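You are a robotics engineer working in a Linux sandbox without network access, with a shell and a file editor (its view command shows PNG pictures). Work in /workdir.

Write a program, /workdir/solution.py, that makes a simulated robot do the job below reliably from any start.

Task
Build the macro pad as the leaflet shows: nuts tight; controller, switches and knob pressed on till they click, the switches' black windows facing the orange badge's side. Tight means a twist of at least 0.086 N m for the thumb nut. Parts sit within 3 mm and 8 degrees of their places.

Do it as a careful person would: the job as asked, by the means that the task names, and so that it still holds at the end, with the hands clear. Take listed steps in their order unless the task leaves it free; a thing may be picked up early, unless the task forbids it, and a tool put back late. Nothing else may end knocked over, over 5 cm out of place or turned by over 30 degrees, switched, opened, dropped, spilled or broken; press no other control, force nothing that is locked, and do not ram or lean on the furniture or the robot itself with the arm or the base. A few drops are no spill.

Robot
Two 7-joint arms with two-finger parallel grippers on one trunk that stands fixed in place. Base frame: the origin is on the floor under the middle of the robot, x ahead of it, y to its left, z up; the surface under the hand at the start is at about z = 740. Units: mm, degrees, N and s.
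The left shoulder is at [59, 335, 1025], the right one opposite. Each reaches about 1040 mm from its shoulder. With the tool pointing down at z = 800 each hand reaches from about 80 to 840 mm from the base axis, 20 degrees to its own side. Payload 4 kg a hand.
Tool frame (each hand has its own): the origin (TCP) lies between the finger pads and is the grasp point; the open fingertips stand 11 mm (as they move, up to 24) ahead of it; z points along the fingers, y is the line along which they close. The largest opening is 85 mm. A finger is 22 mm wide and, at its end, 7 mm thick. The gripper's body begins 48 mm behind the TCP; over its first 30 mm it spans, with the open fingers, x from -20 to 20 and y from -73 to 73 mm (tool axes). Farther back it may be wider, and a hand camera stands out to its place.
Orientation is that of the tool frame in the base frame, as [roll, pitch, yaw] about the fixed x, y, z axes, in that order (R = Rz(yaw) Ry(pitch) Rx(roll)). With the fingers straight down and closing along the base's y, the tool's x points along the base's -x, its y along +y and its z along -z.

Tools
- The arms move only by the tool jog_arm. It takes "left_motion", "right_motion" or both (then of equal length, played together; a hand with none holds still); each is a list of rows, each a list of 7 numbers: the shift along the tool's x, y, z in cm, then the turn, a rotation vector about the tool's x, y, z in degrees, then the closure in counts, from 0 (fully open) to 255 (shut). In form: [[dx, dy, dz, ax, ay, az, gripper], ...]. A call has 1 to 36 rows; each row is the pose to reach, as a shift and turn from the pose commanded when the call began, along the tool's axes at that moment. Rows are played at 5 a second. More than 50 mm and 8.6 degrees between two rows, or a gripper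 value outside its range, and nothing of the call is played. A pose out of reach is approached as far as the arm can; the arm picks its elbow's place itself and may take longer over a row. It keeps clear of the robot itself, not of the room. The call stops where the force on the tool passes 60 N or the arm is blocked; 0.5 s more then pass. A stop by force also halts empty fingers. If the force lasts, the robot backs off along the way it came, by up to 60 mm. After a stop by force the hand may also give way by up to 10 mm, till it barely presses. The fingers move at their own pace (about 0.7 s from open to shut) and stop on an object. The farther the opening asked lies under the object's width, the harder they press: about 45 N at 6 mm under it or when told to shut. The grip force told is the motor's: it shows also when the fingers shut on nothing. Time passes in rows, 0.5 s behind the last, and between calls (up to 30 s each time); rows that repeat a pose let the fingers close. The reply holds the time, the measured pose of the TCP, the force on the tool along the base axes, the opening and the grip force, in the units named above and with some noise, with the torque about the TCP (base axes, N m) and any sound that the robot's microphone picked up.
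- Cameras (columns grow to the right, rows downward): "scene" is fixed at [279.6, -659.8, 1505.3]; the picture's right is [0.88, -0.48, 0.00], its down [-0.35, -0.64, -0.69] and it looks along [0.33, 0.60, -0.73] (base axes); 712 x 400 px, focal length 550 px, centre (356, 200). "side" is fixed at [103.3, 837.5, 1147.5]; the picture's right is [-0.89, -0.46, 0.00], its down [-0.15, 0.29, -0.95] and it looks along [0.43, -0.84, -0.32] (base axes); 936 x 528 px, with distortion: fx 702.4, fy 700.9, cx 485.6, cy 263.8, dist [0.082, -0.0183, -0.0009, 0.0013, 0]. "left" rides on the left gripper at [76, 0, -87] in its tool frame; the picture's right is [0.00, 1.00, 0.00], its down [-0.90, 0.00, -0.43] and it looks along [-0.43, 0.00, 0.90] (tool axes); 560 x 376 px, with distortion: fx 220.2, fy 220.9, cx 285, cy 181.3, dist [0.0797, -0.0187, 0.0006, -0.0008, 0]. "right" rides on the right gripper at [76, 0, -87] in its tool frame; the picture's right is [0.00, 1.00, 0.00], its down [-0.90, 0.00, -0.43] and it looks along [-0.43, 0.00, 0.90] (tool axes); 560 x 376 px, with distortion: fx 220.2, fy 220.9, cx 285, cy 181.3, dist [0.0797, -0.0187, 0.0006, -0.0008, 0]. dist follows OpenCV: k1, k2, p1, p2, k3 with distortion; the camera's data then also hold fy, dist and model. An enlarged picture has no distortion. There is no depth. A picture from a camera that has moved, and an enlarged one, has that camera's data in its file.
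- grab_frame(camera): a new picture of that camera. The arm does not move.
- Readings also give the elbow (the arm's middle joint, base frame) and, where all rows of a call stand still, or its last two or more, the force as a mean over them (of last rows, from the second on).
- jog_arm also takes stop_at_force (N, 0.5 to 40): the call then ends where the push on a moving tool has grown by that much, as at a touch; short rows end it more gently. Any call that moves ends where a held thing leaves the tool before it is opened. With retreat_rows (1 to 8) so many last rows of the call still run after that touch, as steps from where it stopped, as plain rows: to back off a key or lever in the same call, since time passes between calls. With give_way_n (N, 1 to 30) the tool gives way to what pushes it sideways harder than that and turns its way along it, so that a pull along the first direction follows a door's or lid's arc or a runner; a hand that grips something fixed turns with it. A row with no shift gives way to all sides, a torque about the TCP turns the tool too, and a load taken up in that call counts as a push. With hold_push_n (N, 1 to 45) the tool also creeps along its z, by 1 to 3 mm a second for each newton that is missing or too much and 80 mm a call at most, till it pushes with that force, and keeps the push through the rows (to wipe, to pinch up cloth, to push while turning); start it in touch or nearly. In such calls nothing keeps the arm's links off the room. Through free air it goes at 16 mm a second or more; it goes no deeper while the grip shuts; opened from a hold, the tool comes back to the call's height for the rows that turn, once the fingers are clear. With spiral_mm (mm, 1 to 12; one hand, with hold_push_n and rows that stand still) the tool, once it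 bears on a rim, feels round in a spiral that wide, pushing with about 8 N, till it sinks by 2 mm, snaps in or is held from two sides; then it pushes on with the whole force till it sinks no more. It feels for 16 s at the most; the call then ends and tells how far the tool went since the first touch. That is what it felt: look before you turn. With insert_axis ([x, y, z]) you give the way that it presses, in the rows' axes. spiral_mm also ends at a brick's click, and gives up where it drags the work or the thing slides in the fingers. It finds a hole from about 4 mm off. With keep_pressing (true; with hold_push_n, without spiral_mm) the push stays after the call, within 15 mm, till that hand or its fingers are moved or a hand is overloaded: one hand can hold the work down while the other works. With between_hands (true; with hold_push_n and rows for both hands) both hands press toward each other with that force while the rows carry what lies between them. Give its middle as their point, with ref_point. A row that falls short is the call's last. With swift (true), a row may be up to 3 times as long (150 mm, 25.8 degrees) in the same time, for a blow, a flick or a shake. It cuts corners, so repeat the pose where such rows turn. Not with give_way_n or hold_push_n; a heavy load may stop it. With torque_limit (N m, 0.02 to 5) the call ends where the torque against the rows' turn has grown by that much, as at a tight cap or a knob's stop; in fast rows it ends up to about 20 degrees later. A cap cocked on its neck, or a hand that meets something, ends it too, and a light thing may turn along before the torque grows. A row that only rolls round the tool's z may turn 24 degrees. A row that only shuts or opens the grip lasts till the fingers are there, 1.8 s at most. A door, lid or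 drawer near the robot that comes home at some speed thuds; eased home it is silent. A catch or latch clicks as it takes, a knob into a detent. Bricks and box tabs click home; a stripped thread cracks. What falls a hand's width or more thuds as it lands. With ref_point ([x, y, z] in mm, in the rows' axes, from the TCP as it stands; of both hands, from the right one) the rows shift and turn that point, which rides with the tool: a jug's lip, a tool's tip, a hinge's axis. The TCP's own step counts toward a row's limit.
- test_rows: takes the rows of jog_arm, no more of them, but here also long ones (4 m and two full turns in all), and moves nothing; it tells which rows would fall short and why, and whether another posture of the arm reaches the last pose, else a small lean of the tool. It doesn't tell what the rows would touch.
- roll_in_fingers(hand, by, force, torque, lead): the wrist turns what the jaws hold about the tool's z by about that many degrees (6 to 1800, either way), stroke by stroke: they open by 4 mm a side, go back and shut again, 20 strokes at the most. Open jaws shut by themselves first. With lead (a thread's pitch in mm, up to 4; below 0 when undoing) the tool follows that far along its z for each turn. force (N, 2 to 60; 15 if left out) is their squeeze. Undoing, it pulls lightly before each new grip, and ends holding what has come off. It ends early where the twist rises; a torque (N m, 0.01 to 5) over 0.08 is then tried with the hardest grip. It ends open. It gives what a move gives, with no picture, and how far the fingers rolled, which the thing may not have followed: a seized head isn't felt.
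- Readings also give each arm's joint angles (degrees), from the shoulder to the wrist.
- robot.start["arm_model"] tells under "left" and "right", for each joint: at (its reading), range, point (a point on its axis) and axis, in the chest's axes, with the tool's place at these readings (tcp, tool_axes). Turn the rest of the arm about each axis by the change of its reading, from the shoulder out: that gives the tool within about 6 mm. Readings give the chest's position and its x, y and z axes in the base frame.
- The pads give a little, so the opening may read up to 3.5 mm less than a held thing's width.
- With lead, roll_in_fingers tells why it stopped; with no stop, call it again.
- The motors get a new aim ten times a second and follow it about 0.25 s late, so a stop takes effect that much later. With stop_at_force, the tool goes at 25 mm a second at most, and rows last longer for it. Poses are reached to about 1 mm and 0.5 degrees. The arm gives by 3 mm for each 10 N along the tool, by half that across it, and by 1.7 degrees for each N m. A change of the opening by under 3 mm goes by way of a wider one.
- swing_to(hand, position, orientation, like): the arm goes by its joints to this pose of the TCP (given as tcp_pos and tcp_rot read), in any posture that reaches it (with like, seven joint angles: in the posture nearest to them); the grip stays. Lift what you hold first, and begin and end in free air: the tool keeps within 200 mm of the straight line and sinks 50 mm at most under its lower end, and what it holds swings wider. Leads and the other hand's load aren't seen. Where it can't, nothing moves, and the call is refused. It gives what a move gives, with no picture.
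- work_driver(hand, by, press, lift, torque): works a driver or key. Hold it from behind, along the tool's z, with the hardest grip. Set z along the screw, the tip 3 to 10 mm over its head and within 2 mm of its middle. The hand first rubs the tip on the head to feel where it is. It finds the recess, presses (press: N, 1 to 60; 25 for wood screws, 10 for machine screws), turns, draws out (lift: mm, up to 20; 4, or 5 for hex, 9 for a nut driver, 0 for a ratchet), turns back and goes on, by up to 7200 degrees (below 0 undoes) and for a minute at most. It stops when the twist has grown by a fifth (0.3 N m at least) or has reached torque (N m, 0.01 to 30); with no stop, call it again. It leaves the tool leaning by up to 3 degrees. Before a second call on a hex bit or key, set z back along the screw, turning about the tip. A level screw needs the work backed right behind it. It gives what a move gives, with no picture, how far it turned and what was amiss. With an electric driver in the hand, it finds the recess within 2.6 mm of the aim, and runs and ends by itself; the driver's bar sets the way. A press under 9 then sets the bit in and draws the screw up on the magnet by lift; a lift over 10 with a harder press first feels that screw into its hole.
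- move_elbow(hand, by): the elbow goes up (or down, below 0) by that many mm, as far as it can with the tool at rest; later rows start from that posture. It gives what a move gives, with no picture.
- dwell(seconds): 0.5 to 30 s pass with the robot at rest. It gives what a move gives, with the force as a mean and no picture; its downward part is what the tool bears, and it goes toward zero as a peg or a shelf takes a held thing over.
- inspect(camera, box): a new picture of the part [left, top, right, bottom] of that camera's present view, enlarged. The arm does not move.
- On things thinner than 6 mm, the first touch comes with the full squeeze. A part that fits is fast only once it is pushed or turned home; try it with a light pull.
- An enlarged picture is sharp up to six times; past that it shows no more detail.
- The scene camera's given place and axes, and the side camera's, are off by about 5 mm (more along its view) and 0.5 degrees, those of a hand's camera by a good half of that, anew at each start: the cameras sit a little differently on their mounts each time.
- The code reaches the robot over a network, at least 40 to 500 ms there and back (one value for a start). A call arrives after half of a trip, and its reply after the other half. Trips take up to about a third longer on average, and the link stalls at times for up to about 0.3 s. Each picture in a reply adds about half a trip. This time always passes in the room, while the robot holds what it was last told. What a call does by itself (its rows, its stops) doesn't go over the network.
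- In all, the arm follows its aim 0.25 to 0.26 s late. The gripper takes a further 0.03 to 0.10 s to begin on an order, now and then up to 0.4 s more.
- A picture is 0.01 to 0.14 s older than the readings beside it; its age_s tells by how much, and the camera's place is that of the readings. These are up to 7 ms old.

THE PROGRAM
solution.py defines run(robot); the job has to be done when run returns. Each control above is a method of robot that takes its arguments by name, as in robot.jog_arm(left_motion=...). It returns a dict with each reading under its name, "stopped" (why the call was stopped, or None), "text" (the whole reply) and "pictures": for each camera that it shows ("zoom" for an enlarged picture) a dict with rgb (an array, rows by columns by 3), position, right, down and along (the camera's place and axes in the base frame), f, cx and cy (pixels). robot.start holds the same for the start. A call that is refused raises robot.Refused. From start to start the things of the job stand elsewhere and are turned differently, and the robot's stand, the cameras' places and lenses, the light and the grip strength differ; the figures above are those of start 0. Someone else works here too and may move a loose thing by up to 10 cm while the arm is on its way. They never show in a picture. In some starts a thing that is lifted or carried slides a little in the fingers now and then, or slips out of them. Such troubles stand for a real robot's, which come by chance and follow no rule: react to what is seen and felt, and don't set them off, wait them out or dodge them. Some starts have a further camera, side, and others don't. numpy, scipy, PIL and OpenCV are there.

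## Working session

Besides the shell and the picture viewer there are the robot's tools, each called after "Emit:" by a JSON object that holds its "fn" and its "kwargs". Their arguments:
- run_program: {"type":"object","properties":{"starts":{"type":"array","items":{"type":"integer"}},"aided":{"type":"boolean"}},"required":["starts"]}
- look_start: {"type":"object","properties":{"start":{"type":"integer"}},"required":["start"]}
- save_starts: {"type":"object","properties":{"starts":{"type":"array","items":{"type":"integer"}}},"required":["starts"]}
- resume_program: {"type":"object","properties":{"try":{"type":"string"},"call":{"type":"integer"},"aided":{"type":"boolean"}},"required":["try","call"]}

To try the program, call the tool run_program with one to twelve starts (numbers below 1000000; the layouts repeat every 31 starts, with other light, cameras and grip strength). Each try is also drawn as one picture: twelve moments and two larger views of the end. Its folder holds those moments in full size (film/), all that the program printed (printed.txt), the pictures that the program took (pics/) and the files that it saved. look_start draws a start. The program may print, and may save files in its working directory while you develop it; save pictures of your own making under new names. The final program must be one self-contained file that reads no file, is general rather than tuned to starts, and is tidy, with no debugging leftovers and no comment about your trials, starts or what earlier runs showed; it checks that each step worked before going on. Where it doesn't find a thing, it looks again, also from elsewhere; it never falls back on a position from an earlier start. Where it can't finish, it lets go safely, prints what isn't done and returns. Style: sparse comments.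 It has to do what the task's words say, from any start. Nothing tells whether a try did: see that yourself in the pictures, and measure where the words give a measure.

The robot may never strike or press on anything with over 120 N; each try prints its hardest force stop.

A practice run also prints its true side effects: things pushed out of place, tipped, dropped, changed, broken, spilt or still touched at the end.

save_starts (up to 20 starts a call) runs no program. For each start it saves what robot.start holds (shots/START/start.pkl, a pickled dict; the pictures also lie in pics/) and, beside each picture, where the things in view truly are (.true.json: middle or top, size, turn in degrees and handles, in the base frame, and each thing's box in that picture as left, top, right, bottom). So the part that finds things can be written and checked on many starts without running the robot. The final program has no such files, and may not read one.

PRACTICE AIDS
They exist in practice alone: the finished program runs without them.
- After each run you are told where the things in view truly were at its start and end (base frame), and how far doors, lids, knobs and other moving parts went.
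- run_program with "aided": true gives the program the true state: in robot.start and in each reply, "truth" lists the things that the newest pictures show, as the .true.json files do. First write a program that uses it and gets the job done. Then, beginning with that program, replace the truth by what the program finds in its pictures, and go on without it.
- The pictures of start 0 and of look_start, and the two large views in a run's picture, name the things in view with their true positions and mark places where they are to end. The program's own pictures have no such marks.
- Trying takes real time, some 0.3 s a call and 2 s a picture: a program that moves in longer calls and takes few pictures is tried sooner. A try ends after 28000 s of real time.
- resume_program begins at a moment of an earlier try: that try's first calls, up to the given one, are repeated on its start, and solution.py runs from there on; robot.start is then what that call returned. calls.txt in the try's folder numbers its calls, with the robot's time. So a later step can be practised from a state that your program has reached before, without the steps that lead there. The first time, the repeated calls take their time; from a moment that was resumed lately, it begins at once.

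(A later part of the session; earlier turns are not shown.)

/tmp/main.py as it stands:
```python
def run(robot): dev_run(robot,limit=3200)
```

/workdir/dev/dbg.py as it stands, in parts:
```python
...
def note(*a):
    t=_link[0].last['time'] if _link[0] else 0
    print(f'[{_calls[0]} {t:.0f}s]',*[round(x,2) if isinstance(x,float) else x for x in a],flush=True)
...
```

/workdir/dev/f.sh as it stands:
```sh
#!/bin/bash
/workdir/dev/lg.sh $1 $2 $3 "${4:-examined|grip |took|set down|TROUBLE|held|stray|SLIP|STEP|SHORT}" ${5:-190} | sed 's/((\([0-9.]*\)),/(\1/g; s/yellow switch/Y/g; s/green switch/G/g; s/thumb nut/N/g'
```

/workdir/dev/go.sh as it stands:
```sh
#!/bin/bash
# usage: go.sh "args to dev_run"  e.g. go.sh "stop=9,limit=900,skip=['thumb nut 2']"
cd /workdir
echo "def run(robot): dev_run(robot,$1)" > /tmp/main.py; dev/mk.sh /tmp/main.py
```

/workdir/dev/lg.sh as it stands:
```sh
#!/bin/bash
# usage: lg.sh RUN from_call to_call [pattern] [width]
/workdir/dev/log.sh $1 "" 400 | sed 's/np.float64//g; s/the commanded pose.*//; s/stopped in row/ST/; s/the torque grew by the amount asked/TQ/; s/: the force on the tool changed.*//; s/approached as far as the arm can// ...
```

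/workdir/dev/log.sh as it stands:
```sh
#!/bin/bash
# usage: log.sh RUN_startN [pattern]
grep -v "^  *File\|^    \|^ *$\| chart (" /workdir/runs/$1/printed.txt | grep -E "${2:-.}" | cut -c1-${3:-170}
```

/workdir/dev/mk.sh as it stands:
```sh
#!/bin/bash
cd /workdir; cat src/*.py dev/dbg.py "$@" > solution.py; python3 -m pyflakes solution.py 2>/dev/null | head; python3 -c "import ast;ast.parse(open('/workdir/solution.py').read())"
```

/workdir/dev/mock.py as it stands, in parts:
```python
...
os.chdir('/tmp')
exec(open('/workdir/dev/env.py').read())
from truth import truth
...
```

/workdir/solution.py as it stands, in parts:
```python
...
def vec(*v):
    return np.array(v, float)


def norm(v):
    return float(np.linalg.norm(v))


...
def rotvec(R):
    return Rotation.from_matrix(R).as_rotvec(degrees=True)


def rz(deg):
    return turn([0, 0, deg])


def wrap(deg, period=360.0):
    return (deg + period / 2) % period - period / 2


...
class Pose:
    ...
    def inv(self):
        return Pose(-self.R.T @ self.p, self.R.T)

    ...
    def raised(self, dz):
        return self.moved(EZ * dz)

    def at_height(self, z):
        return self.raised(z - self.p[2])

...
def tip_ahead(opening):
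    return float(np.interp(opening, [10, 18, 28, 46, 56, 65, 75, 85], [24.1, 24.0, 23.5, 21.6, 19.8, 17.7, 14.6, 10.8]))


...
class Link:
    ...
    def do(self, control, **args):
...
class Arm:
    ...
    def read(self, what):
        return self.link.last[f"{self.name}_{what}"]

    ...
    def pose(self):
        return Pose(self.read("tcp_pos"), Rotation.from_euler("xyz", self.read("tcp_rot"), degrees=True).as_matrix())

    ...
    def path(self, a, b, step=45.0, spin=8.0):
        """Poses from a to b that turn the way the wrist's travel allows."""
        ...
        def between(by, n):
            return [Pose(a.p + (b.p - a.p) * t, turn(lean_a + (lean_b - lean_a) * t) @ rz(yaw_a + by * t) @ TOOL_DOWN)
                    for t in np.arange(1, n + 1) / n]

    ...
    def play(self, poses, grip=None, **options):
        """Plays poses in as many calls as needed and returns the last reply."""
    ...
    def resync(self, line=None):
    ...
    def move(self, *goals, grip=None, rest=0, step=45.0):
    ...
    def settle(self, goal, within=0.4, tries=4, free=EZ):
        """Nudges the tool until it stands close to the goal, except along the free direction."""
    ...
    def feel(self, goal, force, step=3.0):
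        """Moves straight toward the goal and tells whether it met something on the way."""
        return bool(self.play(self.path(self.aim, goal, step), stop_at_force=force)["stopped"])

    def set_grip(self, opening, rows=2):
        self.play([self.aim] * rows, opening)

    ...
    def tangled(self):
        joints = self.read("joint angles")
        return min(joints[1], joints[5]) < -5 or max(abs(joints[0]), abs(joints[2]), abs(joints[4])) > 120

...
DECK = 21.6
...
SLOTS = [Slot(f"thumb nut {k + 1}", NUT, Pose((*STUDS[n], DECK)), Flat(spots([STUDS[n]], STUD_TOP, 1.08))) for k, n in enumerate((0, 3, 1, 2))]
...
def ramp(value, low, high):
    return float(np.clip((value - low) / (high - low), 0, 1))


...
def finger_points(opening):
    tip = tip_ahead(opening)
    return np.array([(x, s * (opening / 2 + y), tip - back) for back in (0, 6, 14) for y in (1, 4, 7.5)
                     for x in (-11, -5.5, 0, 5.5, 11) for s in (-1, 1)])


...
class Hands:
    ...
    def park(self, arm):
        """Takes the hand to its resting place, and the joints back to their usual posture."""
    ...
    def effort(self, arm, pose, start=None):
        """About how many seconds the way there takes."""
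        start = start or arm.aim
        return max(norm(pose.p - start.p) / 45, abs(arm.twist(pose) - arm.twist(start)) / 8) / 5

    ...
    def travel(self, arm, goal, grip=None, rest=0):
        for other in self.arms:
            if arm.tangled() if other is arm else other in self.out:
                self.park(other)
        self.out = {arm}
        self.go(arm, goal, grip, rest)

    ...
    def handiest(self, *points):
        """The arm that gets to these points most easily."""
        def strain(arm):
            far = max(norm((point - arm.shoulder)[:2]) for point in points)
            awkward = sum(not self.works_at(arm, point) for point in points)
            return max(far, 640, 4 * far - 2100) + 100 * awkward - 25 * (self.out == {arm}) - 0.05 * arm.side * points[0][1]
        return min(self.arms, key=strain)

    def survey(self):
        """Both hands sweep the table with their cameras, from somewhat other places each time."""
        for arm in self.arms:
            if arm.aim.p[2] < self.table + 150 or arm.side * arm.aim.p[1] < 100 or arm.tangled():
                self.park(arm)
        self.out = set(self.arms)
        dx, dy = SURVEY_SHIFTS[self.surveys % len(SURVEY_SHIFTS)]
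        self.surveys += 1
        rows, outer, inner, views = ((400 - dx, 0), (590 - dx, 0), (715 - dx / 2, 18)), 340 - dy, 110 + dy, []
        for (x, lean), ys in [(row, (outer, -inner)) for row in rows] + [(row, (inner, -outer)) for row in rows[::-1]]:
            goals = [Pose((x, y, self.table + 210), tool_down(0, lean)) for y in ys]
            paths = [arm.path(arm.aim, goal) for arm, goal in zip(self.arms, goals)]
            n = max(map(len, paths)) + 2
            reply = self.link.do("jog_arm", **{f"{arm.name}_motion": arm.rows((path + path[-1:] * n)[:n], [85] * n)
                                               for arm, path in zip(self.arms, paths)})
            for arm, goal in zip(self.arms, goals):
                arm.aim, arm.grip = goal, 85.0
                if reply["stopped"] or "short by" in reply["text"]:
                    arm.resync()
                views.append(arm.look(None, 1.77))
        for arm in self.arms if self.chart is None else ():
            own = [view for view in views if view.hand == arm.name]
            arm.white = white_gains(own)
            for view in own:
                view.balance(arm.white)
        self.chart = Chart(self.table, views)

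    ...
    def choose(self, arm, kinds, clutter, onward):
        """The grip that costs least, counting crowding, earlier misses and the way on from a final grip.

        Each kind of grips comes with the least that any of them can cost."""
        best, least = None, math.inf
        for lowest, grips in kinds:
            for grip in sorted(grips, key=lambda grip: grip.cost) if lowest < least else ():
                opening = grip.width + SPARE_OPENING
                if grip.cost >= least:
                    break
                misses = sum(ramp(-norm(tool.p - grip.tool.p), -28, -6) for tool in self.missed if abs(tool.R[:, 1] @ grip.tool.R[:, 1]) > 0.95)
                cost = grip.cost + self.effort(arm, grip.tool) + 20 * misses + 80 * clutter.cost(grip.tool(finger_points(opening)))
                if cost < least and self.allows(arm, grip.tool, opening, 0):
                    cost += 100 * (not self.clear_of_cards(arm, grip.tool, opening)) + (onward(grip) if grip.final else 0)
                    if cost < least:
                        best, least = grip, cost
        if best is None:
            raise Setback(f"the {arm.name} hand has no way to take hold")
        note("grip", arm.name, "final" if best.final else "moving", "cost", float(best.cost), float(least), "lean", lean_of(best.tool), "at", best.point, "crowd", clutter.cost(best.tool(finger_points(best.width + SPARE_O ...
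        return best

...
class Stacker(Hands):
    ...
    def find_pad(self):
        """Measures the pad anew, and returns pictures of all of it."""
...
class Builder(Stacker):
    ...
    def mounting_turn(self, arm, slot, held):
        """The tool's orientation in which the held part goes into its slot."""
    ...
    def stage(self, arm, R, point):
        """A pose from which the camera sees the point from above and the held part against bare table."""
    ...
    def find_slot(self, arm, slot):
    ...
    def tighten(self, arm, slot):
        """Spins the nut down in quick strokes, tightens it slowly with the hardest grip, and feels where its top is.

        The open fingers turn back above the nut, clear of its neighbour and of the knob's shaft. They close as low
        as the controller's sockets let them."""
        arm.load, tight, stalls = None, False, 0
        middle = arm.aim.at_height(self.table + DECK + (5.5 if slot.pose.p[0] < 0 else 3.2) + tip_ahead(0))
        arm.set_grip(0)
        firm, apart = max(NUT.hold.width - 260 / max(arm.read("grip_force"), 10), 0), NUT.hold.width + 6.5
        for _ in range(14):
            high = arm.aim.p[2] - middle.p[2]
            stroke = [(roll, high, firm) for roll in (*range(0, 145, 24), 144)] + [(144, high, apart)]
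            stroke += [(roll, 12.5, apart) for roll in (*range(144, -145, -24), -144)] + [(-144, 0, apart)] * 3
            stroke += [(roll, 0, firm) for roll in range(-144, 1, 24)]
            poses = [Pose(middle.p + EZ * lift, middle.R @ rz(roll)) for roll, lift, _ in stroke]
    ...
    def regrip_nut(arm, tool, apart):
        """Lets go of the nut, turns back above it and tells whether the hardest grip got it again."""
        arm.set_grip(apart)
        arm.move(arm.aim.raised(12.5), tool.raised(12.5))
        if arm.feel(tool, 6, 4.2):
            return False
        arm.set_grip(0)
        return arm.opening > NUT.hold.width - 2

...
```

```bash
cd /workdir; head -20 runs/034_start44/printed.txt | cut -c1-260; cat runs/034_start44/calls.txt | cut -c1-200; cat runs/034_start44/twist.txt; grep -h "NUT" runs/034_start*/printed.txt | sed "s/'size.*'yaw'/yaw/" | cut -c1-150; grep TROUBLE runs/034_start{32,33,43}/printed.txt | cut -c1-200
```

```text
[0 0s] STEP 0 survey of the table call 0
survey of the table: jog_arm was refused: the rows must be a list of 1 to 36 entries
[2 3s] TROUBLE jog_arm was refused: the rows must be a list of 1 to 36 entries
survey of the table: jog_arm was refused: the rows must be a list of 1 to 36 entries
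[3 3s] TROUBLE jog_arm was refused: the rows must be a list of 1 to 36 entries
survey of the table: jog_arm was refused: the rows must be a list of 1 to 36 entries
[4 3s] TROUBLE jog_arm was refused: the rows must be a list of 1 to 36 entries
survey of the table: jog_arm was refused: the rows must be a list of 1 to 36 entries
[5 3s] TROUBLE jog_arm was refused: the rows must be a list of 1 to 36 entries
survey of the table: jog_arm was refused: the rows must be a list of 1 to 36 entries
[6 3s] TROUBLE jog_arm was refused: the rows must be a list of 1 to 36 entries
survey of the table: jog_arm was refused: the rows must be a list of 1 to 36 entries
[7 3s] TROUBLE jog_arm was refused: the rows must be a list of 1 to 36 entries
survey of the table: jog_arm was refused: the rows must be a list of 1 to 36 entries
[8 3s] TROUBLE jog_arm was refused: the rows must be a list of 1 to 36 entries
survey of the table: jog_arm was refused: the rows must be a list of 1 to 36 entries
[9 3s] TROUBLE jog_arm was refused: the rows must be a list of 1 to 36 entries
survey of the table: jog_arm was refused: the rows must be a list of 1 to 36 entries
[10 3s] TROUBLE jog_arm was refused: the rows must be a list of 1 to 36 entries
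survey of the table: jog_arm was refused: the rows must be a list of 1 to 36 entries
1 2.8 s jog_arm
2 9.2 s jog_arm
3 14.1 s jog_arm
4 19.0 s jog_arm
5 20.8 s jog_arm
left -0.3 0 51 358.7 444.6 929.2 -39.0 11.8 -20.7 118.3 5.2 50.8 175.5
left -0.4 0 51 359.4 445.3 930.6 -39.1 11.8 -20.7 118.0 5.2 51.1 175.5
right 0.0 0 51 359.2 -445.6 929.9 -38.8 11.7 -20.6 118.2 5.5 50.8 175.1
[392 982s] NUT thumb nut 1 {'name': 'thumb nut', 'centre': [622.0, 70.0, 767.0], yaw: 57.0, 'tilt': 0, 'foot_top_z': [762.0, 773.0]}
[398 990s] NUT 0.09 True roll 0.8 torque -0.01 55.0
[404 1000s] NUT 0.11 True roll 6.3 torque -0.04 48.0
[414 1013s] NUT thumb nut 2 {'name': 'thumb nut', 'centre': [457.0, 100.0, 767.0], yaw: -136.0, 'tilt': 0, 'foot_top_z': [762.0, 773.0]}
[420 1020s] NUT 0.09 True roll 1.0 torque -0.03 -137.0
[426 1030s] NUT 0.11 True roll 4.7 torque -0.07 -141.0
[433 1038s] NUT thumb nut 3 {'name': 'thumb nut', 'centre': [621.0, 108.0, 767.0], yaw: 89.0, 'tilt': 0, 'foot_top_z': [762.0, 773.0]}
[439 1045s] NUT 0.09 True roll 0.4 torque 0.04 89.0
[445 1053s] NUT 0.11 True roll 0.1 torque -0.04 88.0
[453 1064s] NUT thumb nut 4 {'name': 'thumb nut', 'centre': [458.0, 71.0, 767.0], yaw: 160.0, 'tilt': 0, 'foot_top_z': [761.0, 772.0]}
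[459 1071s] NUT 0.09 True roll 0.3 torque -0.06 160.0
[465 1079s] NUT 0.11 True roll 0.9 torque -0.09 160.0
[393 962s] NUT thumb nut 1 {'name': 'thumb nut', 'centre': [548.0, 91.0, 767.0], yaw: 20.0, 'tilt': 0, 'foot_top_z': [761.0, 772.0]}
[399 971s] NUT 0.09 True roll 3.8 torque -0.06 20.0
[405 981s] NUT 0.11 True roll 5.7 torque -0.05 20.0
[415 995s] NUT thumb nut 2 {'name': 'thumb nut', 'centre': [384.0, 125.0, 767.0], yaw: -12.0, 'tilt': 0, 'foot_top_z': [762.0, 773.0]}
[421 1002s] NUT 0.09 True roll 0.7 torque -0.01 -13.0
[427 1013s] NUT 0.11 True roll 6.7 torque 0.0 -19.0
[438 1032s] NUT thumb nut 3 {'name': 'thumb nut', 'centre': [548.0, 129.0, 767.0], yaw: 19.0, 'tilt': 0, 'foot_top_z': [761.0, 772.0]}
[444 1040s] NUT 0.09 True roll 1.1 torque -0.02 20.0
[450 1049s] NUT 0.11 True roll 1.4 torque -0.04 20.0
[460 1062s] NUT thumb nut 4 {'name': 'thumb nut', 'centre': [384.0, 95.0, 767.0], yaw: 52.0, 'tilt': 0, 'foot_top_z': [761.0, 772.0]}
[466 1070s] NUT 0.09 True roll 0.2 torque -0.08 53.0
[472 1078s] NUT 0.11 True roll 0.4 torque -0.05 54.0
[498 981s] NUT thumb nut 1 {'name': 'thumb nut', 'centre': [386.0, 91.0, 767.0], yaw: 48.0, 'tilt': 0, 'foot_top_z': [761.0, 772.0]}
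[504 987s] NUT 0.09 True roll 0.8 torque -0.03 47.0
[510 992s] NUT 0.11 True roll 0.8 torque -0.09 46.0
[517 999s] NUT thumb nut 2 {'name': 'thumb nut', 'centre': [548.0, 49.0, 767.0], yaw: 177.0, 'tilt': 0, 'foot_top_z': [762.0, 773.0]}
[520 1003s] NUT no grip
[527 1009s] NUT thumb nut 3 {'name': 'thumb nut', 'centre': [384.0, 53.0, 767.0], yaw: -43.0, 'tilt': 0, 'foot_top_z': [762.0, 773.0]}
[533 1015s] NUT 0.09 True roll 0.1 torque -0.04 -43.0
[539 1020s] NUT 0.11 True roll 0.3 torque 0.07 -44.0
[547 1028s] NUT thumb nut 4 {'name': 'thumb nut', 'centre': [549.0, 79.0, 767.0], yaw: 130.0, 'tilt': 0, 'foot_top_z': [761.0, 772.0]}
[553 1034s] NUT 0.09 True roll 0.2 torque -0.06 131.0
[559 1040s] NUT 0.11 True roll 1.1 torque -0.04 131.0
runs/034_start32/printed.txt:[540 1224s] TROUBLE the green switch slipped out of the fingers
runs/034_start32/printed.txt:[541 1225s] TROUBLE the left hand did not get there: stopped in row 1 (left hand): the held thing left the tool; the commanded pose is now the measured one
runs/034_start32/printed.txt:[733 1568s] TROUBLE the yellow switch slipped out of the fingers
runs/034_start32/printed.txt:[734 1569s] TROUBLE the right hand did not get there: stopped in row 1 (right hand): the held thing left the tool; the commanded pose is now the measured one
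runs/034_start32/printed.txt:[921 1901s] TROUBLE the yellow switch slipped out of the fingers
runs/034_start32/printed.txt:[977 2000s] TROUBLE the yellow switch slipped out of the fingers
runs/034_start33/printed.txt:[132 234s] TROUBLE the switch plate slipped out of the fingers
runs/034_start33/printed.txt:[511 1145s] TROUBLE the green switch slipped out of the fingers
runs/034_start33/printed.txt:[721 1522s] TROUBLE the yellow switch slipped out of the fingers
runs/034_start43/printed.txt:[66 94s] TROUBLE the bottom frame slipped out of the fingers
runs/034_start43/printed.txt:[67 95s] TROUBLE the left hand did not get there: stopped in row 1 (left hand): the held thing left the tool; the commanded pose is now the measured one
runs/034_start43/printed.txt:[341 607s] TROUBLE the thumb nut 2 did not come tight
runs/034_start43/printed.txt:[613 1128s] TROUBLE the green switch slipped out of the fingers
runs/034_start43/printed.txt:[675 1216s] TROUBLE the green switch slipped out of the fingers
runs/034_start43/printed.txt:[908 1530s] TROUBLE the fingers did not get the yellow switch
runs/034_start43/printed.txt:[943 1574s] TROUBLE the fingers did not get the yellow switch
runs/034_start43/printed.txt:[978 1618s] TROUBLE the fingers did not get the yellow switch
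runs/034_start43/printed.txt:[1025 1682s] TROUBLE the fingers did not get the yellow switch
runs/034_start43/printed.txt:[1075 1757s] TROUBLE the yellow switch slipped out of the fingers
```

```bash
cd /workdir && dev/lg.sh 034_start43 300 392 | sed 's/the torque grew by the amount asked; the commanded pose is now the measured one/TQ/' | cut -c1-170; echo; dev/f.sh 034_start43 880 1110 | cut -c1-170
```

```text
[302 475s] took False 0.43 opening 16.2 force 40.0 off [-0.62 0.06 -0.12]
[305 481s] set down -0.09 lean 20.0 opening 16.2
[311 488s] examined [ 411.74 -181.65 749.8 ] [((0.9), 'thumb nut')] <[ 410.89 -181.17 741.11] tilt 4.9 yaw 69.2> views 95
[311 488s] grip right final cost 0.0 1.95 lean 0.0 at [0. 0. 5.5] crowd 0.0
[315 495s] took False 0.03 opening 15.7 force 32.8 off [-0.57 -0.57 -0.23]
[318 498s] held [-1.06 0.05 0.02] tilt 3.64 score 0.88 agree 0.98 view 97
[319 498s] slot thumb nut 2 <[-1.33 1.3 0.01] tilt 0.0 yaw -1.2> 0.93 view 98
[319 498s] marks [ 0.2 -0.05 0. ] 0.92
[323 503s] nut at 3 True [0.38 0.9 4.73]
[325 515s] stroke [548.3 51.6 790.8] [1.4 1. 0.3] 15.7 29.5 0 None
[326 526s] stroke [548.1 51.3 791.6] [-1.9 2.7 1.6] 15.6 30.0 0 None
[327 538s] stroke [548. 53. 791.8] [1.2 2. 2.4] 15.3 26.9 0 None
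[328 549s] stroke [547.3 50.7 790.4] [ 1.1 1.5 -0.5] 15.9 30.1 0 None
[329 561s] stroke [547.1 50.7 790.6] [-1.2 -0.1 -0.2] 15.5 27.5 0 None
[330 573s] stroke [547.8 50.8 790.7] [ 0. -1. 2.2] 15.9 28.5 0 None
[331 584s] stroke [547.8 50.7 790.8] [-1.4 -2.7 1.8] 15.9 28.5 0 None
[332 596s] stroke [548.1 50.6 791.5] [-1.4 -0.5 0.4] 15.4 28.7 0 ST 33 (right hand): TQ; 
[341 607s] nut top 0.6
[341 607s] TROUBLE the thumb nut 2 did not come tight
[367 634s] pad <[ 0.78 -0.21 0.09] tilt 0.0 yaw -0.3> 0.82
[367 634s] stray [ 82.71 -15.27 27.6 ] {'thumb nut': (6.0)}
[371 637s] examined [548.42 50.38 767.4 ] [((0.85), 'thumb nut')] <[548.78 50.89 760.74] tilt 0.2 yaw -0.8> views 114
[375 646s] stroke [547.7 51.8 791.3] [-1.5 -1.1 0.4] 16.1 40.3 6 ST 3 (left hand): TQ; 
[380 656s] tightened 39.5 [548.5 51.3 788.9] [ 0. -0.7 -1.6] 15.7 15 ST 9 (left hand): TQ; 
[381 657s] twist 0.08 
[387 664s] nut top 0.4
[387 664s] STEP 12 thumb nut 3 call 387

[882 1494s] held [0.15 0.27 0.01] tilt 0.65 score 0.92 agree 0.94 view 208
[900 1518s] STEP 24 Y 8 call 900
[904 1523s] examined [ 579.7 -182.76 749.8 ] [(0.86 'Y')] <[ 581.65 -188.21 747.23] tilt 110.2 yaw 108.8> views 210
[904 1523s] grip right moving cost 40.86 51.75 lean 38.0 at [0. 0. 0.4] crowd 0.13
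[906 1529s] took True 7.04 opening 24.2 force 0.2 off [-5.23 0.53 -4.85]
[908 1530s] TROUBLE the fingers did not get the Y
[939 1566s] examined [ 579.58 -182.28 749.8 ] [(0.89 'Y')] <[ 581.6 -187.84 747.39] tilt 110.2 yaw 108.5> views 227
[939 1566s] grip right moving cost 40.85 73.62 lean 38.0 at [0. 0. 0.4] crowd 0.13
[941 1572s] took True 6.96 opening 23.9 force 0.3 off [-3.59 0.53 -6.03]
[943 1574s] TROUBLE the fingers did not get the Y
[974 1610s] examined [ 579.32 -182.54 749.8 ] [(0.9 'Y')] <[ 581.63 -187.94 747.69] tilt 110.2 yaw 107.2> views 244
[974 1610s] grip right moving cost 62.03 81.77 lean 42.71 at [0. 0. 0.4] crowd 0.21
[976 1616s] took True 8.17 opening 23.5 force 0.2 off [-5.05 -0.09 -6.42]
[978 1618s] TROUBLE the fingers did not get the Y
[1009 1655s] examined [ 847.17 -253.16 749.8 ] [(0.18 'Y')] <[ 852.4 -255.68 747.51] tilt 77.0 yaw -98.4> views 261
[1013 1661s] examined [ 579.35 -182.99 749.8 ] [(0.78 'Y')] <[ 581.78 -188.02 748.75] tilt 107.7 yaw 101.9> views 263
[1017 1667s] examined [ 461.38 -476.59 749.8 ] [(0.49 'Y'), (0.49 'G')] <[ 466.91 -475.54 747.95] tilt 152.7 yaw -68.8> views 265
[1021 1674s] examined [ 579.67 -182.44 749.8 ] [(0.85 'Y')] <[ 581.46 -187.96 747.62] tilt 110.2 yaw 108.5> views 267
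[1021 1674s] grip right moving cost 40.81 91.64 lean 38.0 at [0. 0. 0.4] crowd 0.13
[1023 1680s] took True 7.03 opening 23.5 force 0.5 off [-4.14 -1.07 -5.69]
[1025 1682s] TROUBLE the fingers did not get the Y
[1057 1721s] examined [ 579.04 -182.24 749.8 ] [(0.84 'Y')] <[ 581.93 -187.48 746.91] tilt 109.9 yaw 108.7> views 284
[1057 1721s] grip right moving cost 106.95 109.51 lean 28.0 at [0. 0. 0.78] crowd 0.0
[1060 1730s] took False 0.35 opening 16.5 force 38.9 off [ 0.44 -0.13 -0.85]
[1064 1740s] set down -1.15 lean 23.0 opening 16.5
[1070 1746s] examined [582.75 -31.21 749.8 ] [(0.88 'Y')] <[580.73 -25.71 747.28] tilt 109.6 yaw -70.4> views 286
[1070 1746s] grip right moving cost 41.77 42.25 lean 42.01 at [0. 0. 0.4] crowd 0.0
[1073 1754s] took False 0.24 opening 15.4 force 40.2 off [ 0.01 0.42 -0.58]
[1075 1757s] SLIP ST 8 (right hand): the held thing left the tool; 
[1075 1757s] TROUBLE the Y slipped out of the fingers
[1105 1788s] examined [589.83 -31.03 749.8 ] [(0.86 'Y')] <[595.37 -29.72 747.09] tilt 108.3 yaw 19.0> views 303
[1105 1788s] grip left moving cost 39.39 41.07 lean 30.06 at [0. 0. 0.4] crowd 0.0
[1108 1795s] took False -0.41 opening 15.7 force 38.3 off [-0.34 0.49 0.78]
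```

```bash
cd /workdir && cat > /tmp/e.py <<'E'
import sys; sys.path.insert(0,'/workdir/dev'); from ed import *
rep('f_hands','''            if arm.aim.p[2] < self.table + 150 or arm.side * arm.aim.p[1] < 100 or arm.tangled():
                self.park(arm)
''','''            self.park(arm)
''')
rep('f_hands','''        for arm in self.arms:
            self.park(arm)
        self.out = set''','''        for arm in sorted(self.arms, key=lambda arm: arm not in self.out):
            self.park(arm)
        self.out = set''')
between('f_hands','''                misses = sum(ramp(''','''                if cost < least and self.allows''','''                misses = [(norm(tool.p - grip.tool.p), abs(tool.R[:, 1] @ grip.tool.R[:, 1]) > 0.95) for tool in self.missed]
                cost = grip.cost + self.effort(arm, grip.tool) + 20 * sum(ramp(-away, -28, -6) for away, alike in misses if alike)
                cost += (80 + 150 * sum(away < 45 for away, _ in misses)) * clutter.cost(grip.tool(finger_points(opening)))
''')
rep('g_job','(5.5 if slot.pose.p[0] < 0 else 3.2)','(5.5 if slot.pose.p[0] < 0 else 4.4)')
rep('g_job','''        if arm.feel(tool, 6, 4.2):
''','''        if arm.feel(tool, 6, 4.2):
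            note("regrip met", tool.inv()(arm.pose.p), arm.force)
''')
E
python3 /tmp/e.py
cat >> dev/dbg.py <<'E'

def nut_curve(job):
    def turn_of(arm,slot):
        r=job.link.do('grab_frame',camera=arm.name); p=(job.pad@slot.pose).p; o=[None,None]
        for t in r.get('truth') or []:
            m=t.get('centre') or t.get('top') or (0,0,0)
            if 'nut' in t['name'] and norm((vec(*m)-p)[:2])<8: o[0]=t['yaw']
            if t['name']=='steel base': o[1]=t['yaw']
        return o
    for slot in SLOTS[:2]:
        try:
            job.find_pad()
            target=job.pad@slot.pose; arm=job.handiest(target.p)
            R=job.mounting_turn(arm,slot,None)
            job.travel(arm,job.stage(arm,R,target.p),85,rest=2)
            target=job.find_slot(arm,slot)
            middle=Pose(target.p,R).at_height(job.table+DECK+(5.5 if slot.pose.p[0]<0 else 4.4)+tip_ahead(0))
            job.travel(arm,middle.raised(16),22); arm.settle(middle)
            y0,b0=turn_of(arm,slot)
            def rel():
                y,b=turn_of(arm,slot); return -wrap(y-b-y0+b0),'base',wrap(b-b0)
            if not job.regrip_nut(arm,middle,22): note('NUT no grip'); continue
            arm.play([middle@Pose((0,0,0),rz(-a)) for a in range(2,37,2)])
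            note('NUT',slot.name,'loosened',*rel(),'grip',arm.read('grip_force'))
            for lim in (.03,.05,.07,.09,.11,.13,.15,.17,.19):
                T=[job.link.do('dwell',seconds=.5)[arm.name+'_ft_torque'][2] for _ in range(7)]
                r=arm.play([arm.aim@Pose((0,0,0),rz(a)) for a in range(1,31)],torque_limit=lim)
                note('NUT',lim,'T0',round(np.mean(T[:2]),3),round(np.mean(T[2:]),3),r['twisted'],'roll',round(rotvec(middle.R.T@arm.pose.R)[2],1),'nut',*rel(),'opening',arm.opening)
                if not r['twisted']: break
            arm.set_grip(22); arm.move(arm.aim.raised(25))
        except Setback as e: note('NUT trouble',e); arm.resync()
    job.find_pad()
E
dev/go.sh "limit=3400" && echo '_HOOK[12]=nut_curve' >> solution.py && timeout 550 python3 dev/mock.py 5 2>&1 | tail -2
```

```text
[493 1085s] pressed 8 [ 0. -0. -8.] [ 0.3 -0.1 -0.4]
RESULT 5 time 1092.6000000000024 bad 0
```

Emit:
{"fn": "run_program", "kwargs": {"starts": [44,8,36,41], "aided": true}}

```text
start 44: the program ran to its end; ended at 1927 s after 934 calls; force stops 0; side effects: none; picture: runs/035_start44/film.png
truly, at the start (base frame, mm): steel base middle [723.0, -8.0, 754.0], turned 117.0 degrees; bottom frame middle [713.0, 224.0, 754.0], turned -97.0 degrees; pad circuit board middle [628.0, 235.0, 762.0], turned -97.0 degrees; spacer frame middle [544.0, 246.0, 754.0], turned -97.0 degrees; switch plate middle [797.0, 213.0, 753.0], turned -97.0 degrees; thumb nut middle [422.0, -77.0, 745.0], turned -19.0 degrees; thumb nut middle [515.0, 22.0, 745.0], turned -102.0 degrees; thumb nut middle [519.0, -82.0, 745.0], turned -177.0 degrees; thumb nut middle [683.0, -254.0, 749.0], turned -74.0 degrees; plug-in controller middle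 [539.0, -25.0, 746.0], turned -78.0 degrees; pad switch middle [850.0, -401.0, 747.0], turned 35.0 degrees; pad switch middle [750.0, -137.0, 747.0], turned 101.0 degrees; pad switch middle [508.0, -208.0, 747.0], turned 138.0 degrees; pad switch middle [750.0, -275.0, 751.0], turned -4.0 degrees; pad switch middle [616.0, -90.0, 747.0], turned -158.0 degrees; pad switch middle [630.0, -303.0, 747.0], turned -84.0 degrees
truly, at the end (base frame, mm): steel base middle [432.0, 36.0, 754.0], turned 116.0 degrees; bottom frame middle [431.0, 36.0, 752.0], turned 116.0 degrees; pad circuit board middle [432.0, 36.0, 765.0], turned 116.0 degrees; spacer frame middle [432.0, 36.0, 758.0], turned 116.0 degrees; switch plate middle [432.0, 36.0, 761.0], turned 116.0 degrees; thumb nut middle [451.0, -46.0, 767.0], turned 34.0 degrees; thumb nut middle [409.0, 116.0, 767.0], turned -68.0 degrees; thumb nut middle [485.0, -29.0, 767.0], turned 166.0 degrees; thumb nut middle [382.0, 103.0, 767.0], turned -160.0 degrees; plug-in controller middle [453.0, -22.0, 767.0], turned 116.0 degrees; pad switch middle [424.0, 74.0, 761.0], turned 117.0 degrees; pad switch middle [441.0, 40.0, 761.0], turned 116.0 degrees; pad switch middle [440.0, -3.0, 761.0], turned 116.0 degrees; pad switch middle [449.0, 23.0, 761.0], turned 116.0 degrees; pad switch middle [457.0, 6.0, 761.0], turned 117.0 degrees; pad switch middle [407.0, 66.0, 761.0], turned 116.0 degrees
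ff [ 0.08 -0.88  0.41]
[911 1888s] held [0.1  0.03 0.03] tilt 1.12 score 0.93 agree 0.98 view 168
[912 1888s] slot knob <[ 0.18  0.3  -0.  ] tilt 0.0 yaw 0.0> 0.96 view 169
[912 1888s] marks [ 0.13 -0.06 -0.  ] 0.69
[919 1900s] pressed 8 [-0.11  0.36  1.58] [ 0.1 -0.2  0.9]
[920 1902s]    SOUND heard: snap
[920 1902s] pressed 16 [0.06 0.23 0.28] [-2.5 -4.6 13.6]
[922 1906s] STEP 26 final check call 922
[928 1912s] pad <[-0.03 -0.19  0.09] tilt 0.0 yaw -0.1> 0.87
[928 1912s] check [array([-39.19,  -8.91,  27.6 ])] clicks 12
[932 1922s] pressed with the fingertips 0.2 0
LEFT []
[934 1927s] END

start 8: the program ran to its end; ended at 1662 s after 966 calls; force stops 0; side effects: none; picture: runs/035_start8/film.png
truly, at the start (base frame, mm): steel base middle [467.0, 23.0, 754.0], turned 179.0 degrees; bottom frame middle [650.0, 346.0, 754.0], turned -82.0 degrees; pad circuit board middle [566.0, 334.0, 762.0], turned -82.0 degrees; spacer frame middle [482.0, 323.0, 754.0], turned -82.0 degrees; switch plate middle [734.0, 357.0, 753.0], turned -82.0 degrees; thumb nut middle [690.0, 43.0, 745.0], turned -4.0 degrees; thumb nut middle [409.0, -246.0, 745.0], turned 133.0 degrees; thumb nut middle [786.0, 13.0, 745.0], turned -46.0 degrees; thumb nut middle [613.0, 82.0, 745.0], turned -173.0 degrees; plug-in controller middle [739.0, -42.0, 746.0], turned -154.0 degrees; pad switch middle [492.0, -62.0, 747.0], turned 107.0 degrees; pad switch middle [673.0, -216.0, 752.0], turned 88.0 degrees; pad switch middle [599.0, 118.0, 747.0], turned -35.0 degrees; pad switch middle [679.0, -185.0, 751.0], turned -12.0 degrees; pad switch middle [626.0, -71.0, 755.0], turned -87.0 degrees; pad switch middle [489.0, -291.0, 748.0], turned -36.0 degrees
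truly, at the end (base frame, mm): steel base middle [467.0, 23.0, 754.0], turned 179.0 degrees; bottom frame middle [468.0, 23.0, 752.0], turned 179.0 degrees; pad circuit board middle [468.0, 23.0, 765.0], turned 179.0 degrees; spacer frame middle [468.0, 23.0, 758.0], turned 179.0 degrees; switch plate middle [467.0, 23.0, 761.0], turned 179.0 degrees; thumb nut middle [549.0, 41.0, 767.0], turned -6.0 degrees; thumb nut middle [385.0, 39.0, 767.0], turned 77.0 degrees; thumb nut middle [385.0, 9.0, 767.0], turned -140.0 degrees; thumb nut middle [549.0, 3.0, 767.0], turned -111.0 degrees; plug-in controller middle [528.0, 16.0, 767.0], turned 179.0 degrees; pad switch middle [505.0, 13.0, 761.0], turned 179.0 degrees; pad switch middle [429.0, 33.0, 761.0], turned 179.0 degrees; pad switch middle [467.0, 14.0, 761.0], turned 180.0 degrees; pad switch middle [448.0, 33.0, 761.0], turned 179.0 degrees; pad switch middle [506.0, 32.0, 761.0], turned 179.0 degrees; pad switch middle [429.0, 14.0, 761.0], turned 179.0 degrees
1> 0.81 view 179
[947 1634s] marks [ 0.01 -0.04  0.  ] 0.8
[951 1640s] pressed 8 [0.17 0.25 2.28] [ 0.  -1.   0.3]
[952 1642s]    SOUND heard: snap | stopped in row 6 (right hand): the force on the tool changed by as much as was asked; the commanded pose now lies on the row's line, as far along as the tool got
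[952 1642s] pressed 16 [0.27 0.35 0.98] [-0.1 -0.3 -0.4]
[954 1644s] STEP 26 final check call 954
[960 1649s] pad <[-0.15  0.21  0.11] tilt 0.0 yaw 0.1> 0.92
[960 1649s] check [array([54.93,  0.04, 27.6 ])] clicks 12
[964 1657s] pressed with the fingertips 0.2 0
LEFT []
[966 1662s] END

start 36: the program ran to its end; ended at 1809 s after 1112 calls; force stops 0; side effects: none; picture: runs/035_start36/film.png
truly, at the start (base frame, mm): steel base middle [437.0, 33.0, 754.0], turned 161.0 degrees; bottom frame middle [634.0, 287.0, 754.0], turned -81.0 degrees; pad circuit board middle [550.0, 274.0, 762.0], turned -81.0 degrees; spacer frame middle [466.0, 261.0, 754.0], turned -81.0 degrees; switch plate middle [718.0, 300.0, 753.0], turned -81.0 degrees; thumb nut middle [677.0, 108.0, 745.0], turned -49.0 degrees; thumb nut middle [722.0, 85.0, 745.0], turned -90.0 degrees; thumb nut middle [809.0, -128.0, 745.0], turned -29.0 degrees; thumb nut middle [416.0, -117.0, 745.0], turned -105.0 degrees; plug-in controller middle [572.0, 128.0, 746.0], turned 62.0 degrees; pad switch middle [427.0, -59.0, 747.0], turned -113.0 degrees; pad switch middle [735.0, -13.0, 747.0], turned -129.0 degrees; pad switch middle [756.0, 42.0, 747.0], turned -44.0 degrees; pad switch middle [634.0, -44.0, 747.0], turned -17.0 degrees; pad switch middle [561.0, -329.0, 753.0], turned -61.0 degrees; pad switch middle [695.0, -320.0, 747.0], turned 22.0 degrees
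truly, at the end (base frame, mm): steel base middle [432.0, 37.0, 754.0], turned 160.0 degrees; bottom frame middle [433.0, 36.0, 752.0], turned 160.0 degrees; pad circuit board middle [433.0, 37.0, 765.0], turned 160.0 degrees; spacer frame middle [433.0, 36.0, 758.0], turned 160.0 degrees; switch plate middle [433.0, 36.0, 761.0], turned 160.0 degrees; thumb nut middle [361.0, 80.0, 767.0], turned -70.0 degrees; thumb nut middle [516.0, 26.0, 767.0], turned -102.0 degrees; thumb nut middle [350.0, 51.0, 767.0], turned -102.0 degrees; thumb nut middle [503.0, -10.0, 767.0], turned 19.0 degrees; plug-in controller middle [488.0, 9.0, 767.0], turned 160.0 degrees; pad switch middle [447.0, 21.0, 761.0], turned 160.0 degrees; pad switch middle [429.0, 27.0, 761.0], turned 160.0 degrees; pad switch middle [436.0, 45.0, 761.0], turned 160.0 degrees; pad switch middle [454.0, 39.0, 761.0], turned 160.0 degrees; pad switch middle [394.0, 41.0, 761.0], turned 160.0 degrees; pad switch middle [472.0, 32.0, 761.0], turned 160.0 degrees
ob <[ 0.07 -0.43 -0.  ] tilt 0.0 yaw -0.0> 0.89 view 198
[1091 1780s] marks [-0.04 -0.09 -0.  ] 0.75
[1098 1789s]    SOUND heard: snap | stopped in row 10 (right hand): the force on the tool changed by as much as was asked; the commanded pose now lies on the row's line, as far along as the tool got
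[1098 1789s] pressed 8 [-0.54 -0.18 -0.12] [ 0.8  0.1 -0.9]
[1100 1791s] STEP 26 final check call 1100
[1106 1797s] pad <[ 0.07  0.2  -0.02] tilt 0.0 yaw -0.1> 0.9
[1106 1797s] check [array([-39.52,  -8.89,  27.6 ])] clicks 12
[1110 1804s] pressed with the fingertips 0.2 0
LEFT []
[1112 1809s] END

start 41: the program ran to its end; ended at 2861 s after 1679 calls; force stops 0; side effects: none; picture: runs/035_start41/film.png
truly, at the start (base frame, mm): steel base middle [507.0, 39.0, 754.0], turned -132.0 degrees; bottom frame middle [592.0, 294.0, 754.0], turned -78.0 degrees; pad circuit board middle [508.0, 277.0, 762.0], turned -78.0 degrees; spacer frame middle [425.0, 260.0, 754.0], turned -78.0 degrees; switch plate middle [675.0, 311.0, 753.0], turned -78.0 degrees; thumb nut middle [630.0, 45.0, 745.0], turned 119.0 degrees; thumb nut middle [707.0, 115.0, 745.0], turned 159.0 degrees; thumb nut middle [593.0, -282.0, 745.0], turned -82.0 degrees; thumb nut middle [658.0, -38.0, 745.0], turned 100.0 degrees; plug-in controller middle [661.0, 114.0, 746.0], turned 161.0 degrees; pad switch middle [431.0, -193.0, 747.0], turned 74.0 degrees; pad switch middle [739.0, -251.0, 751.0], turned -6.0 degrees; pad switch middle [655.0, -88.0, 749.0], turned -136.0 degrees; pad switch middle [762.0, -130.0, 748.0], turned -5.0 degrees; pad switch middle [528.0, -91.0, 747.0], turned -115.0 degrees; pad switch middle [489.0, -81.0, 747.0], turned 173.0 degrees
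truly, at the end (base frame, mm): steel base middle [504.0, 36.0, 754.0], turned -133.0 degrees; bottom frame middle [504.0, 37.0, 752.0], turned -133.0 degrees; pad circuit board middle [504.0, 37.0, 765.0], turned -133.0 degrees; spacer frame middle [504.0, 37.0, 758.0], turned -133.0 degrees; switch plate middle [504.0, 37.0, 761.0], turned -133.0 degrees; thumb nut middle [574.0, 83.0, 767.0], turned 138.0 degrees; thumb nut middle [546.0, 109.0, 767.0], turned 145.0 degrees; thumb nut middle [459.0, -34.0, 767.0], turned -158.0 degrees; thumb nut middle [437.0, -13.0, 767.0], turned 8.0 degrees; plug-in controller middle [551.0, 77.0, 768.0], turned -133.0 degrees; pad switch middle [431.0, -193.0, 747.0], turned 74.0 degrees; pad switch middle [739.0, -251.0, 751.0], turned -6.0 degrees; pad switch middle [655.0, -88.0, 749.0], turned -136.0 degrees; pad switch middle [762.0, -130.0, 748.0], turned -5.0 degrees; pad switch middle [528.0, -91.0, 747.0], turned -115.0 degrees; pad switch middle [489.0, -81.0, 747.0], turned 173.0 degrees
h'), (np.float64(0.33), 'controller')] <[622.73 -62.91 748.19] tilt 0.0 yaw -108.2> views 591
[1677 2856s] examined [623.1  -62.93 749.7 ] [(np.float64(0.99), 'yellow switch'), (np.float64(0.38), 'controller')] <[623.05 -63.12 748.54] tilt 0.0 yaw -108.0> views 593
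controller: no controller is in sight
[1677 2856s] TROUBLE no controller is in sight
LEFT ['controller', 'green switch 1', 'green switch 2', 'yellow switch 1', 'yellow switch 2', 'yellow switch 3', 'yellow switch 4', 'yellow switch 5', 'yellow switch 6', 'yellow switch 7', 'yellow switch 8', 'knob', 'final check']
[1679 2861s] END
```

```bash
cd /workdir; for s in 44 8 36 41; do echo == $s; grep -h "NUT" runs/035_start$s/printed.txt | cut -d']' -f2 | cut -c5-90; done; grep -E "TROUBLE|regrip met" runs/035_start{44,8,36}/printed.txt | cut -c1-200
```

```text
== 44
 thumb nut 1 loosened -25.0 base -1.0 grip 31.2
 0.03 T0 -0.04 -0.01 True roll -36.0 nut -24.0 base -1.0 opening 15.7
 0.05 T0 -0.02 -0.01 True roll -35.7 nut -24.0 base -1.0 opening 15.7
 0.07 T0 0.0 -0.03 True roll -35.1 nut -24.0 base -1.0 opening 15.7
 0.09 T0 -0.0 0.0 True roll -32.2 nut -21.0 base -1.0 opening 15.7
 0.11 T0 -0.02 0.0 True roll -23.5 nut -12.0 base -1.0 opening 15.7
 0.13 T0 -0.02 0.0 True roll -17.8 nut -6.0 base -1.0 opening 15.7
 0.15 T0 0.01 0.0 True roll -11.5 nut -0.0 base -1.0 opening 15.7
 0.17 T0 0.0 -0.0 True roll -5.0 nut 5.0 base -1.0 opening 15.7
 0.19 T0 -0.01 0.0 True roll 0.4 nut 9.0 base -1.0 opening 15.7
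 thumb nut 2 loosened -35.0 base 0.0 grip 30.2
 0.03 T0 -0.02 -0.01 True roll -35.2 nut -35.0 base 0.0 opening 15.7
 0.05 T0 -0.01 0.0 True roll -34.5 nut -34.0 base 0.0 opening 15.7
 0.07 T0 0.02 -0.0 True roll -26.1 nut -26.0 base 0.0 opening 15.7
 0.09 T0 -0.02 -0.02 True roll -15.6 nut -15.0 base 0.0 opening 15.7
 0.11 T0 -0.02 -0.02 True roll -8.1 nut -8.0 base 0.0 opening 15.7
 0.13 T0 -0.0 0.0 True roll -1.3 nut -1.0 base 0.0 opening 15.7
 0.15 T0 -0.02 -0.0 True roll 4.5 nut 4.0 base 0.0 opening 15.7
 0.17 T0 0.0 0.02 True roll 13.7 nut 12.0 base 0.0 opening 15.7
 0.19 T0 0.01 0.02 False roll 43.3 nut 22.0 base 0.0 opening 15.9
== 8
 thumb nut 1 loosened -36.0 base 0.0 grip 22.4
 0.03 T0 0.0 -0.0 True roll -35.9 nut -37.0 base 0.0 opening 15.6
 0.05 T0 -0.01 -0.01 True roll -35.6 nut -38.0 base 0.0 opening 15.6
 0.07 T0 0.04 0.0 True roll -31.8 nut -36.0 base 0.0 opening 15.6
 0.09 T0 -0.0 -0.0 True roll -20.0 nut -26.0 base 0.0 opening 15.6
 0.11 T0 -0.01 0.01 True roll -12.2 nut -20.0 base 0.0 opening 15.6
 0.13 T0 -0.02 0.0 True roll -3.3 nut -12.0 base 0.0 opening 15.6
 0.15 T0 0.0 0.0 True roll 6.3 nut -5.0 base 0.0 opening 15.6
 0.17 T0 -0.01 0.01 False roll 36.2 nut 3.0 base 0.0 opening 15.6
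 thumb nut 2 loosened -35.0 base 0.0 grip 22.9
 0.03 T0 0.04 0.01 True roll -35.7 nut -35.0 base 0.0 opening 15.5
 0.05 T0 -0.04 0.01 True roll -34.7 nut -34.0 base 0.0 opening 15.5
 0.07 T0 -0.0 0.01 True roll -22.8 nut -23.0 base 0.0 opening 15.5
 0.09 T0 -0.0 -0.0 True roll -14.0 nut -14.0 base 0.0 opening 15.5
 0.11 T0 -0.01 -0.01 True roll -5.6 nut -6.0 base 0.0 opening 15.5
 0.13 T0 0.02 0.03 True roll 4.4 nut 3.0 base 0.0 opening 15.5
 0.15 T0 0.0 0.02 True roll 11.8 nut 9.0 base 0.0 opening 15.5
 0.17 T0 0.02 -0.01 False roll 41.6 nut 17.0 base 0.0 opening 15.5
== 36
 thumb nut 1 loosened -36.0 base 0.0 grip 44.9
 0.03 T0 -0.01 0.0 True roll -35.6 nut -36.0 base 0.0 opening 15.8
 0.05 T0 -0.03 0.0 True roll -34.8 nut -35.0 base 0.0 opening 15.8
 0.07 T0 -0.02 -0.01 True roll -30.9 nut -31.0 base 0.0 opening 15.8
 0.09 T0 -0.02 0.0 True roll -21.6 nut -22.0 base 0.0 opening 15.8
 0.11 T0 -0.02 -0.03 True roll -13.6 nut -15.0 base 0.0 opening 15.8
 0.13 T0 0.0 -0.02 True roll -7.8 nut -9.0 base 0.0 opening 15.8
 0.15 T0 -0.04 0.0 True roll -1.6 nut -3.0 base 0.0 opening 15.8
 0.17 T0 -0.03 0.01 True roll 6.7 nut 4.0 base 0.0 opening 15.1
 0.19 T0 0.0 0.03 True roll 21.1 nut 15.0 base -1.0 opening 15.3
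 thumb nut 2 loosened -33.0 base 0.0 grip 44.7
 0.03 T0 -0.02 0.02 True roll -35.0 nut -32.0 base 0.0 opening 15.2
 0.05 T0 0.03 0.01 True roll -32.7 nut -30.0 base 0.0 opening 15.2
 0.07 T0 -0.01 0.01 True roll -21.4 nut -18.0 base 0.0 opening 15.2
 0.09 T0 0.0 0.02 True roll -12.7 nut -11.0 base -1.0 opening 15.2
 0.11 T0 0.02 0.02 True roll -2.9 nut -0.0 base 0.0 opening 15.2
 0.13 T0 0.02 0.02 True roll 7.5 nut 10.0 base 0.0 opening 15.2
 0.15 T0 0.02 0.02 True roll 8.7 nut 10.0 base -1.0 opening 15.2
 0.17 T0 0.06 0.01 True roll 13.2 nut 15.0 base -1.0 opening 15.2
 0.19 T0 0.01 0.02 True roll 17.8 nut 20.0 base -1.0 opening 15.2
== 41
 thumb nut 1 loosened -36.0 base 0.0 grip 44.6
 0.03 T0 0.0 -0.01 True roll -35.6 nut -35.0 base 0.0 opening 16.1
 0.05 T0 -0.02 -0.02 True roll -34.8 nut -35.0 base 0.0 opening 16.1
 0.07 T0 -0.0 0.0 True roll -25.9 nut -26.0 base 0.0 opening 16.1
 0.09 T0 0.02 0.01 True roll -16.1 nut -16.0 base 0.0 opening 16.1
 0.11 T0 -0.03 -0.02 True roll -10.4 nut -10.0 base 0.0 opening 16.1
 0.13 T0 -0.02 0.01 True roll -1.6 nut -2.0 base 0.0 opening 16.1
 0.15 T0 -0.01 0.01 True roll 3.6 nut 4.0 base 0.0 opening 16.1
 0.17 T0 0.0 -0.0 False roll 33.0 nut 17.0 base 0.0 opening 15.5
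 thumb nut 2 loosened -36.0 base 0.0 grip 43.4
 0.03 T0 -0.02 -0.02 True roll -35.9 nut -36.0 base 0.0 opening 15.7
 0.05 T0 -0.01 -0.0 True roll -35.1 nut -36.0 base 0.0 opening 15.7
 0.07 T0 0.01 -0.02 True roll -20.8 nut -23.0 base 0.0 opening 15.7
 0.09 T0 -0.0 -0.03 True roll -13.5 nut -17.0 base 0.0 opening 15.7
 0.11 T0 -0.02 0.0 True roll 6.0 nut 1.0 base 0.0 opening 15.7
 0.13 T0 -0.02 0.0 True roll 7.2 nut 2.0 base 0.0 opening 15.7
 0.15 T0 -0.02 0.02 True roll 8.4 nut 3.0 base 0.0 opening 15.7
 0.17 T0 0.06 0.01 True roll 12.1 nut 6.0 base 0.0 opening 15.2
 0.19 T0 0.0 0.01 True roll 25.6 nut 19.0 base 0.0 opening 15.6
runs/035_start44/printed.txt:[584 1295s] TROUBLE no controller is in sight
runs/035_start8/printed.txt:[731 1319s] TROUBLE the fingers did not get the yellow switch
runs/035_start36/printed.txt:[269 342s] TROUBLE the thumb nut 1 did not go into its place
runs/035_start36/printed.txt:[743 1273s] TROUBLE the fingers did not get the green switch
```

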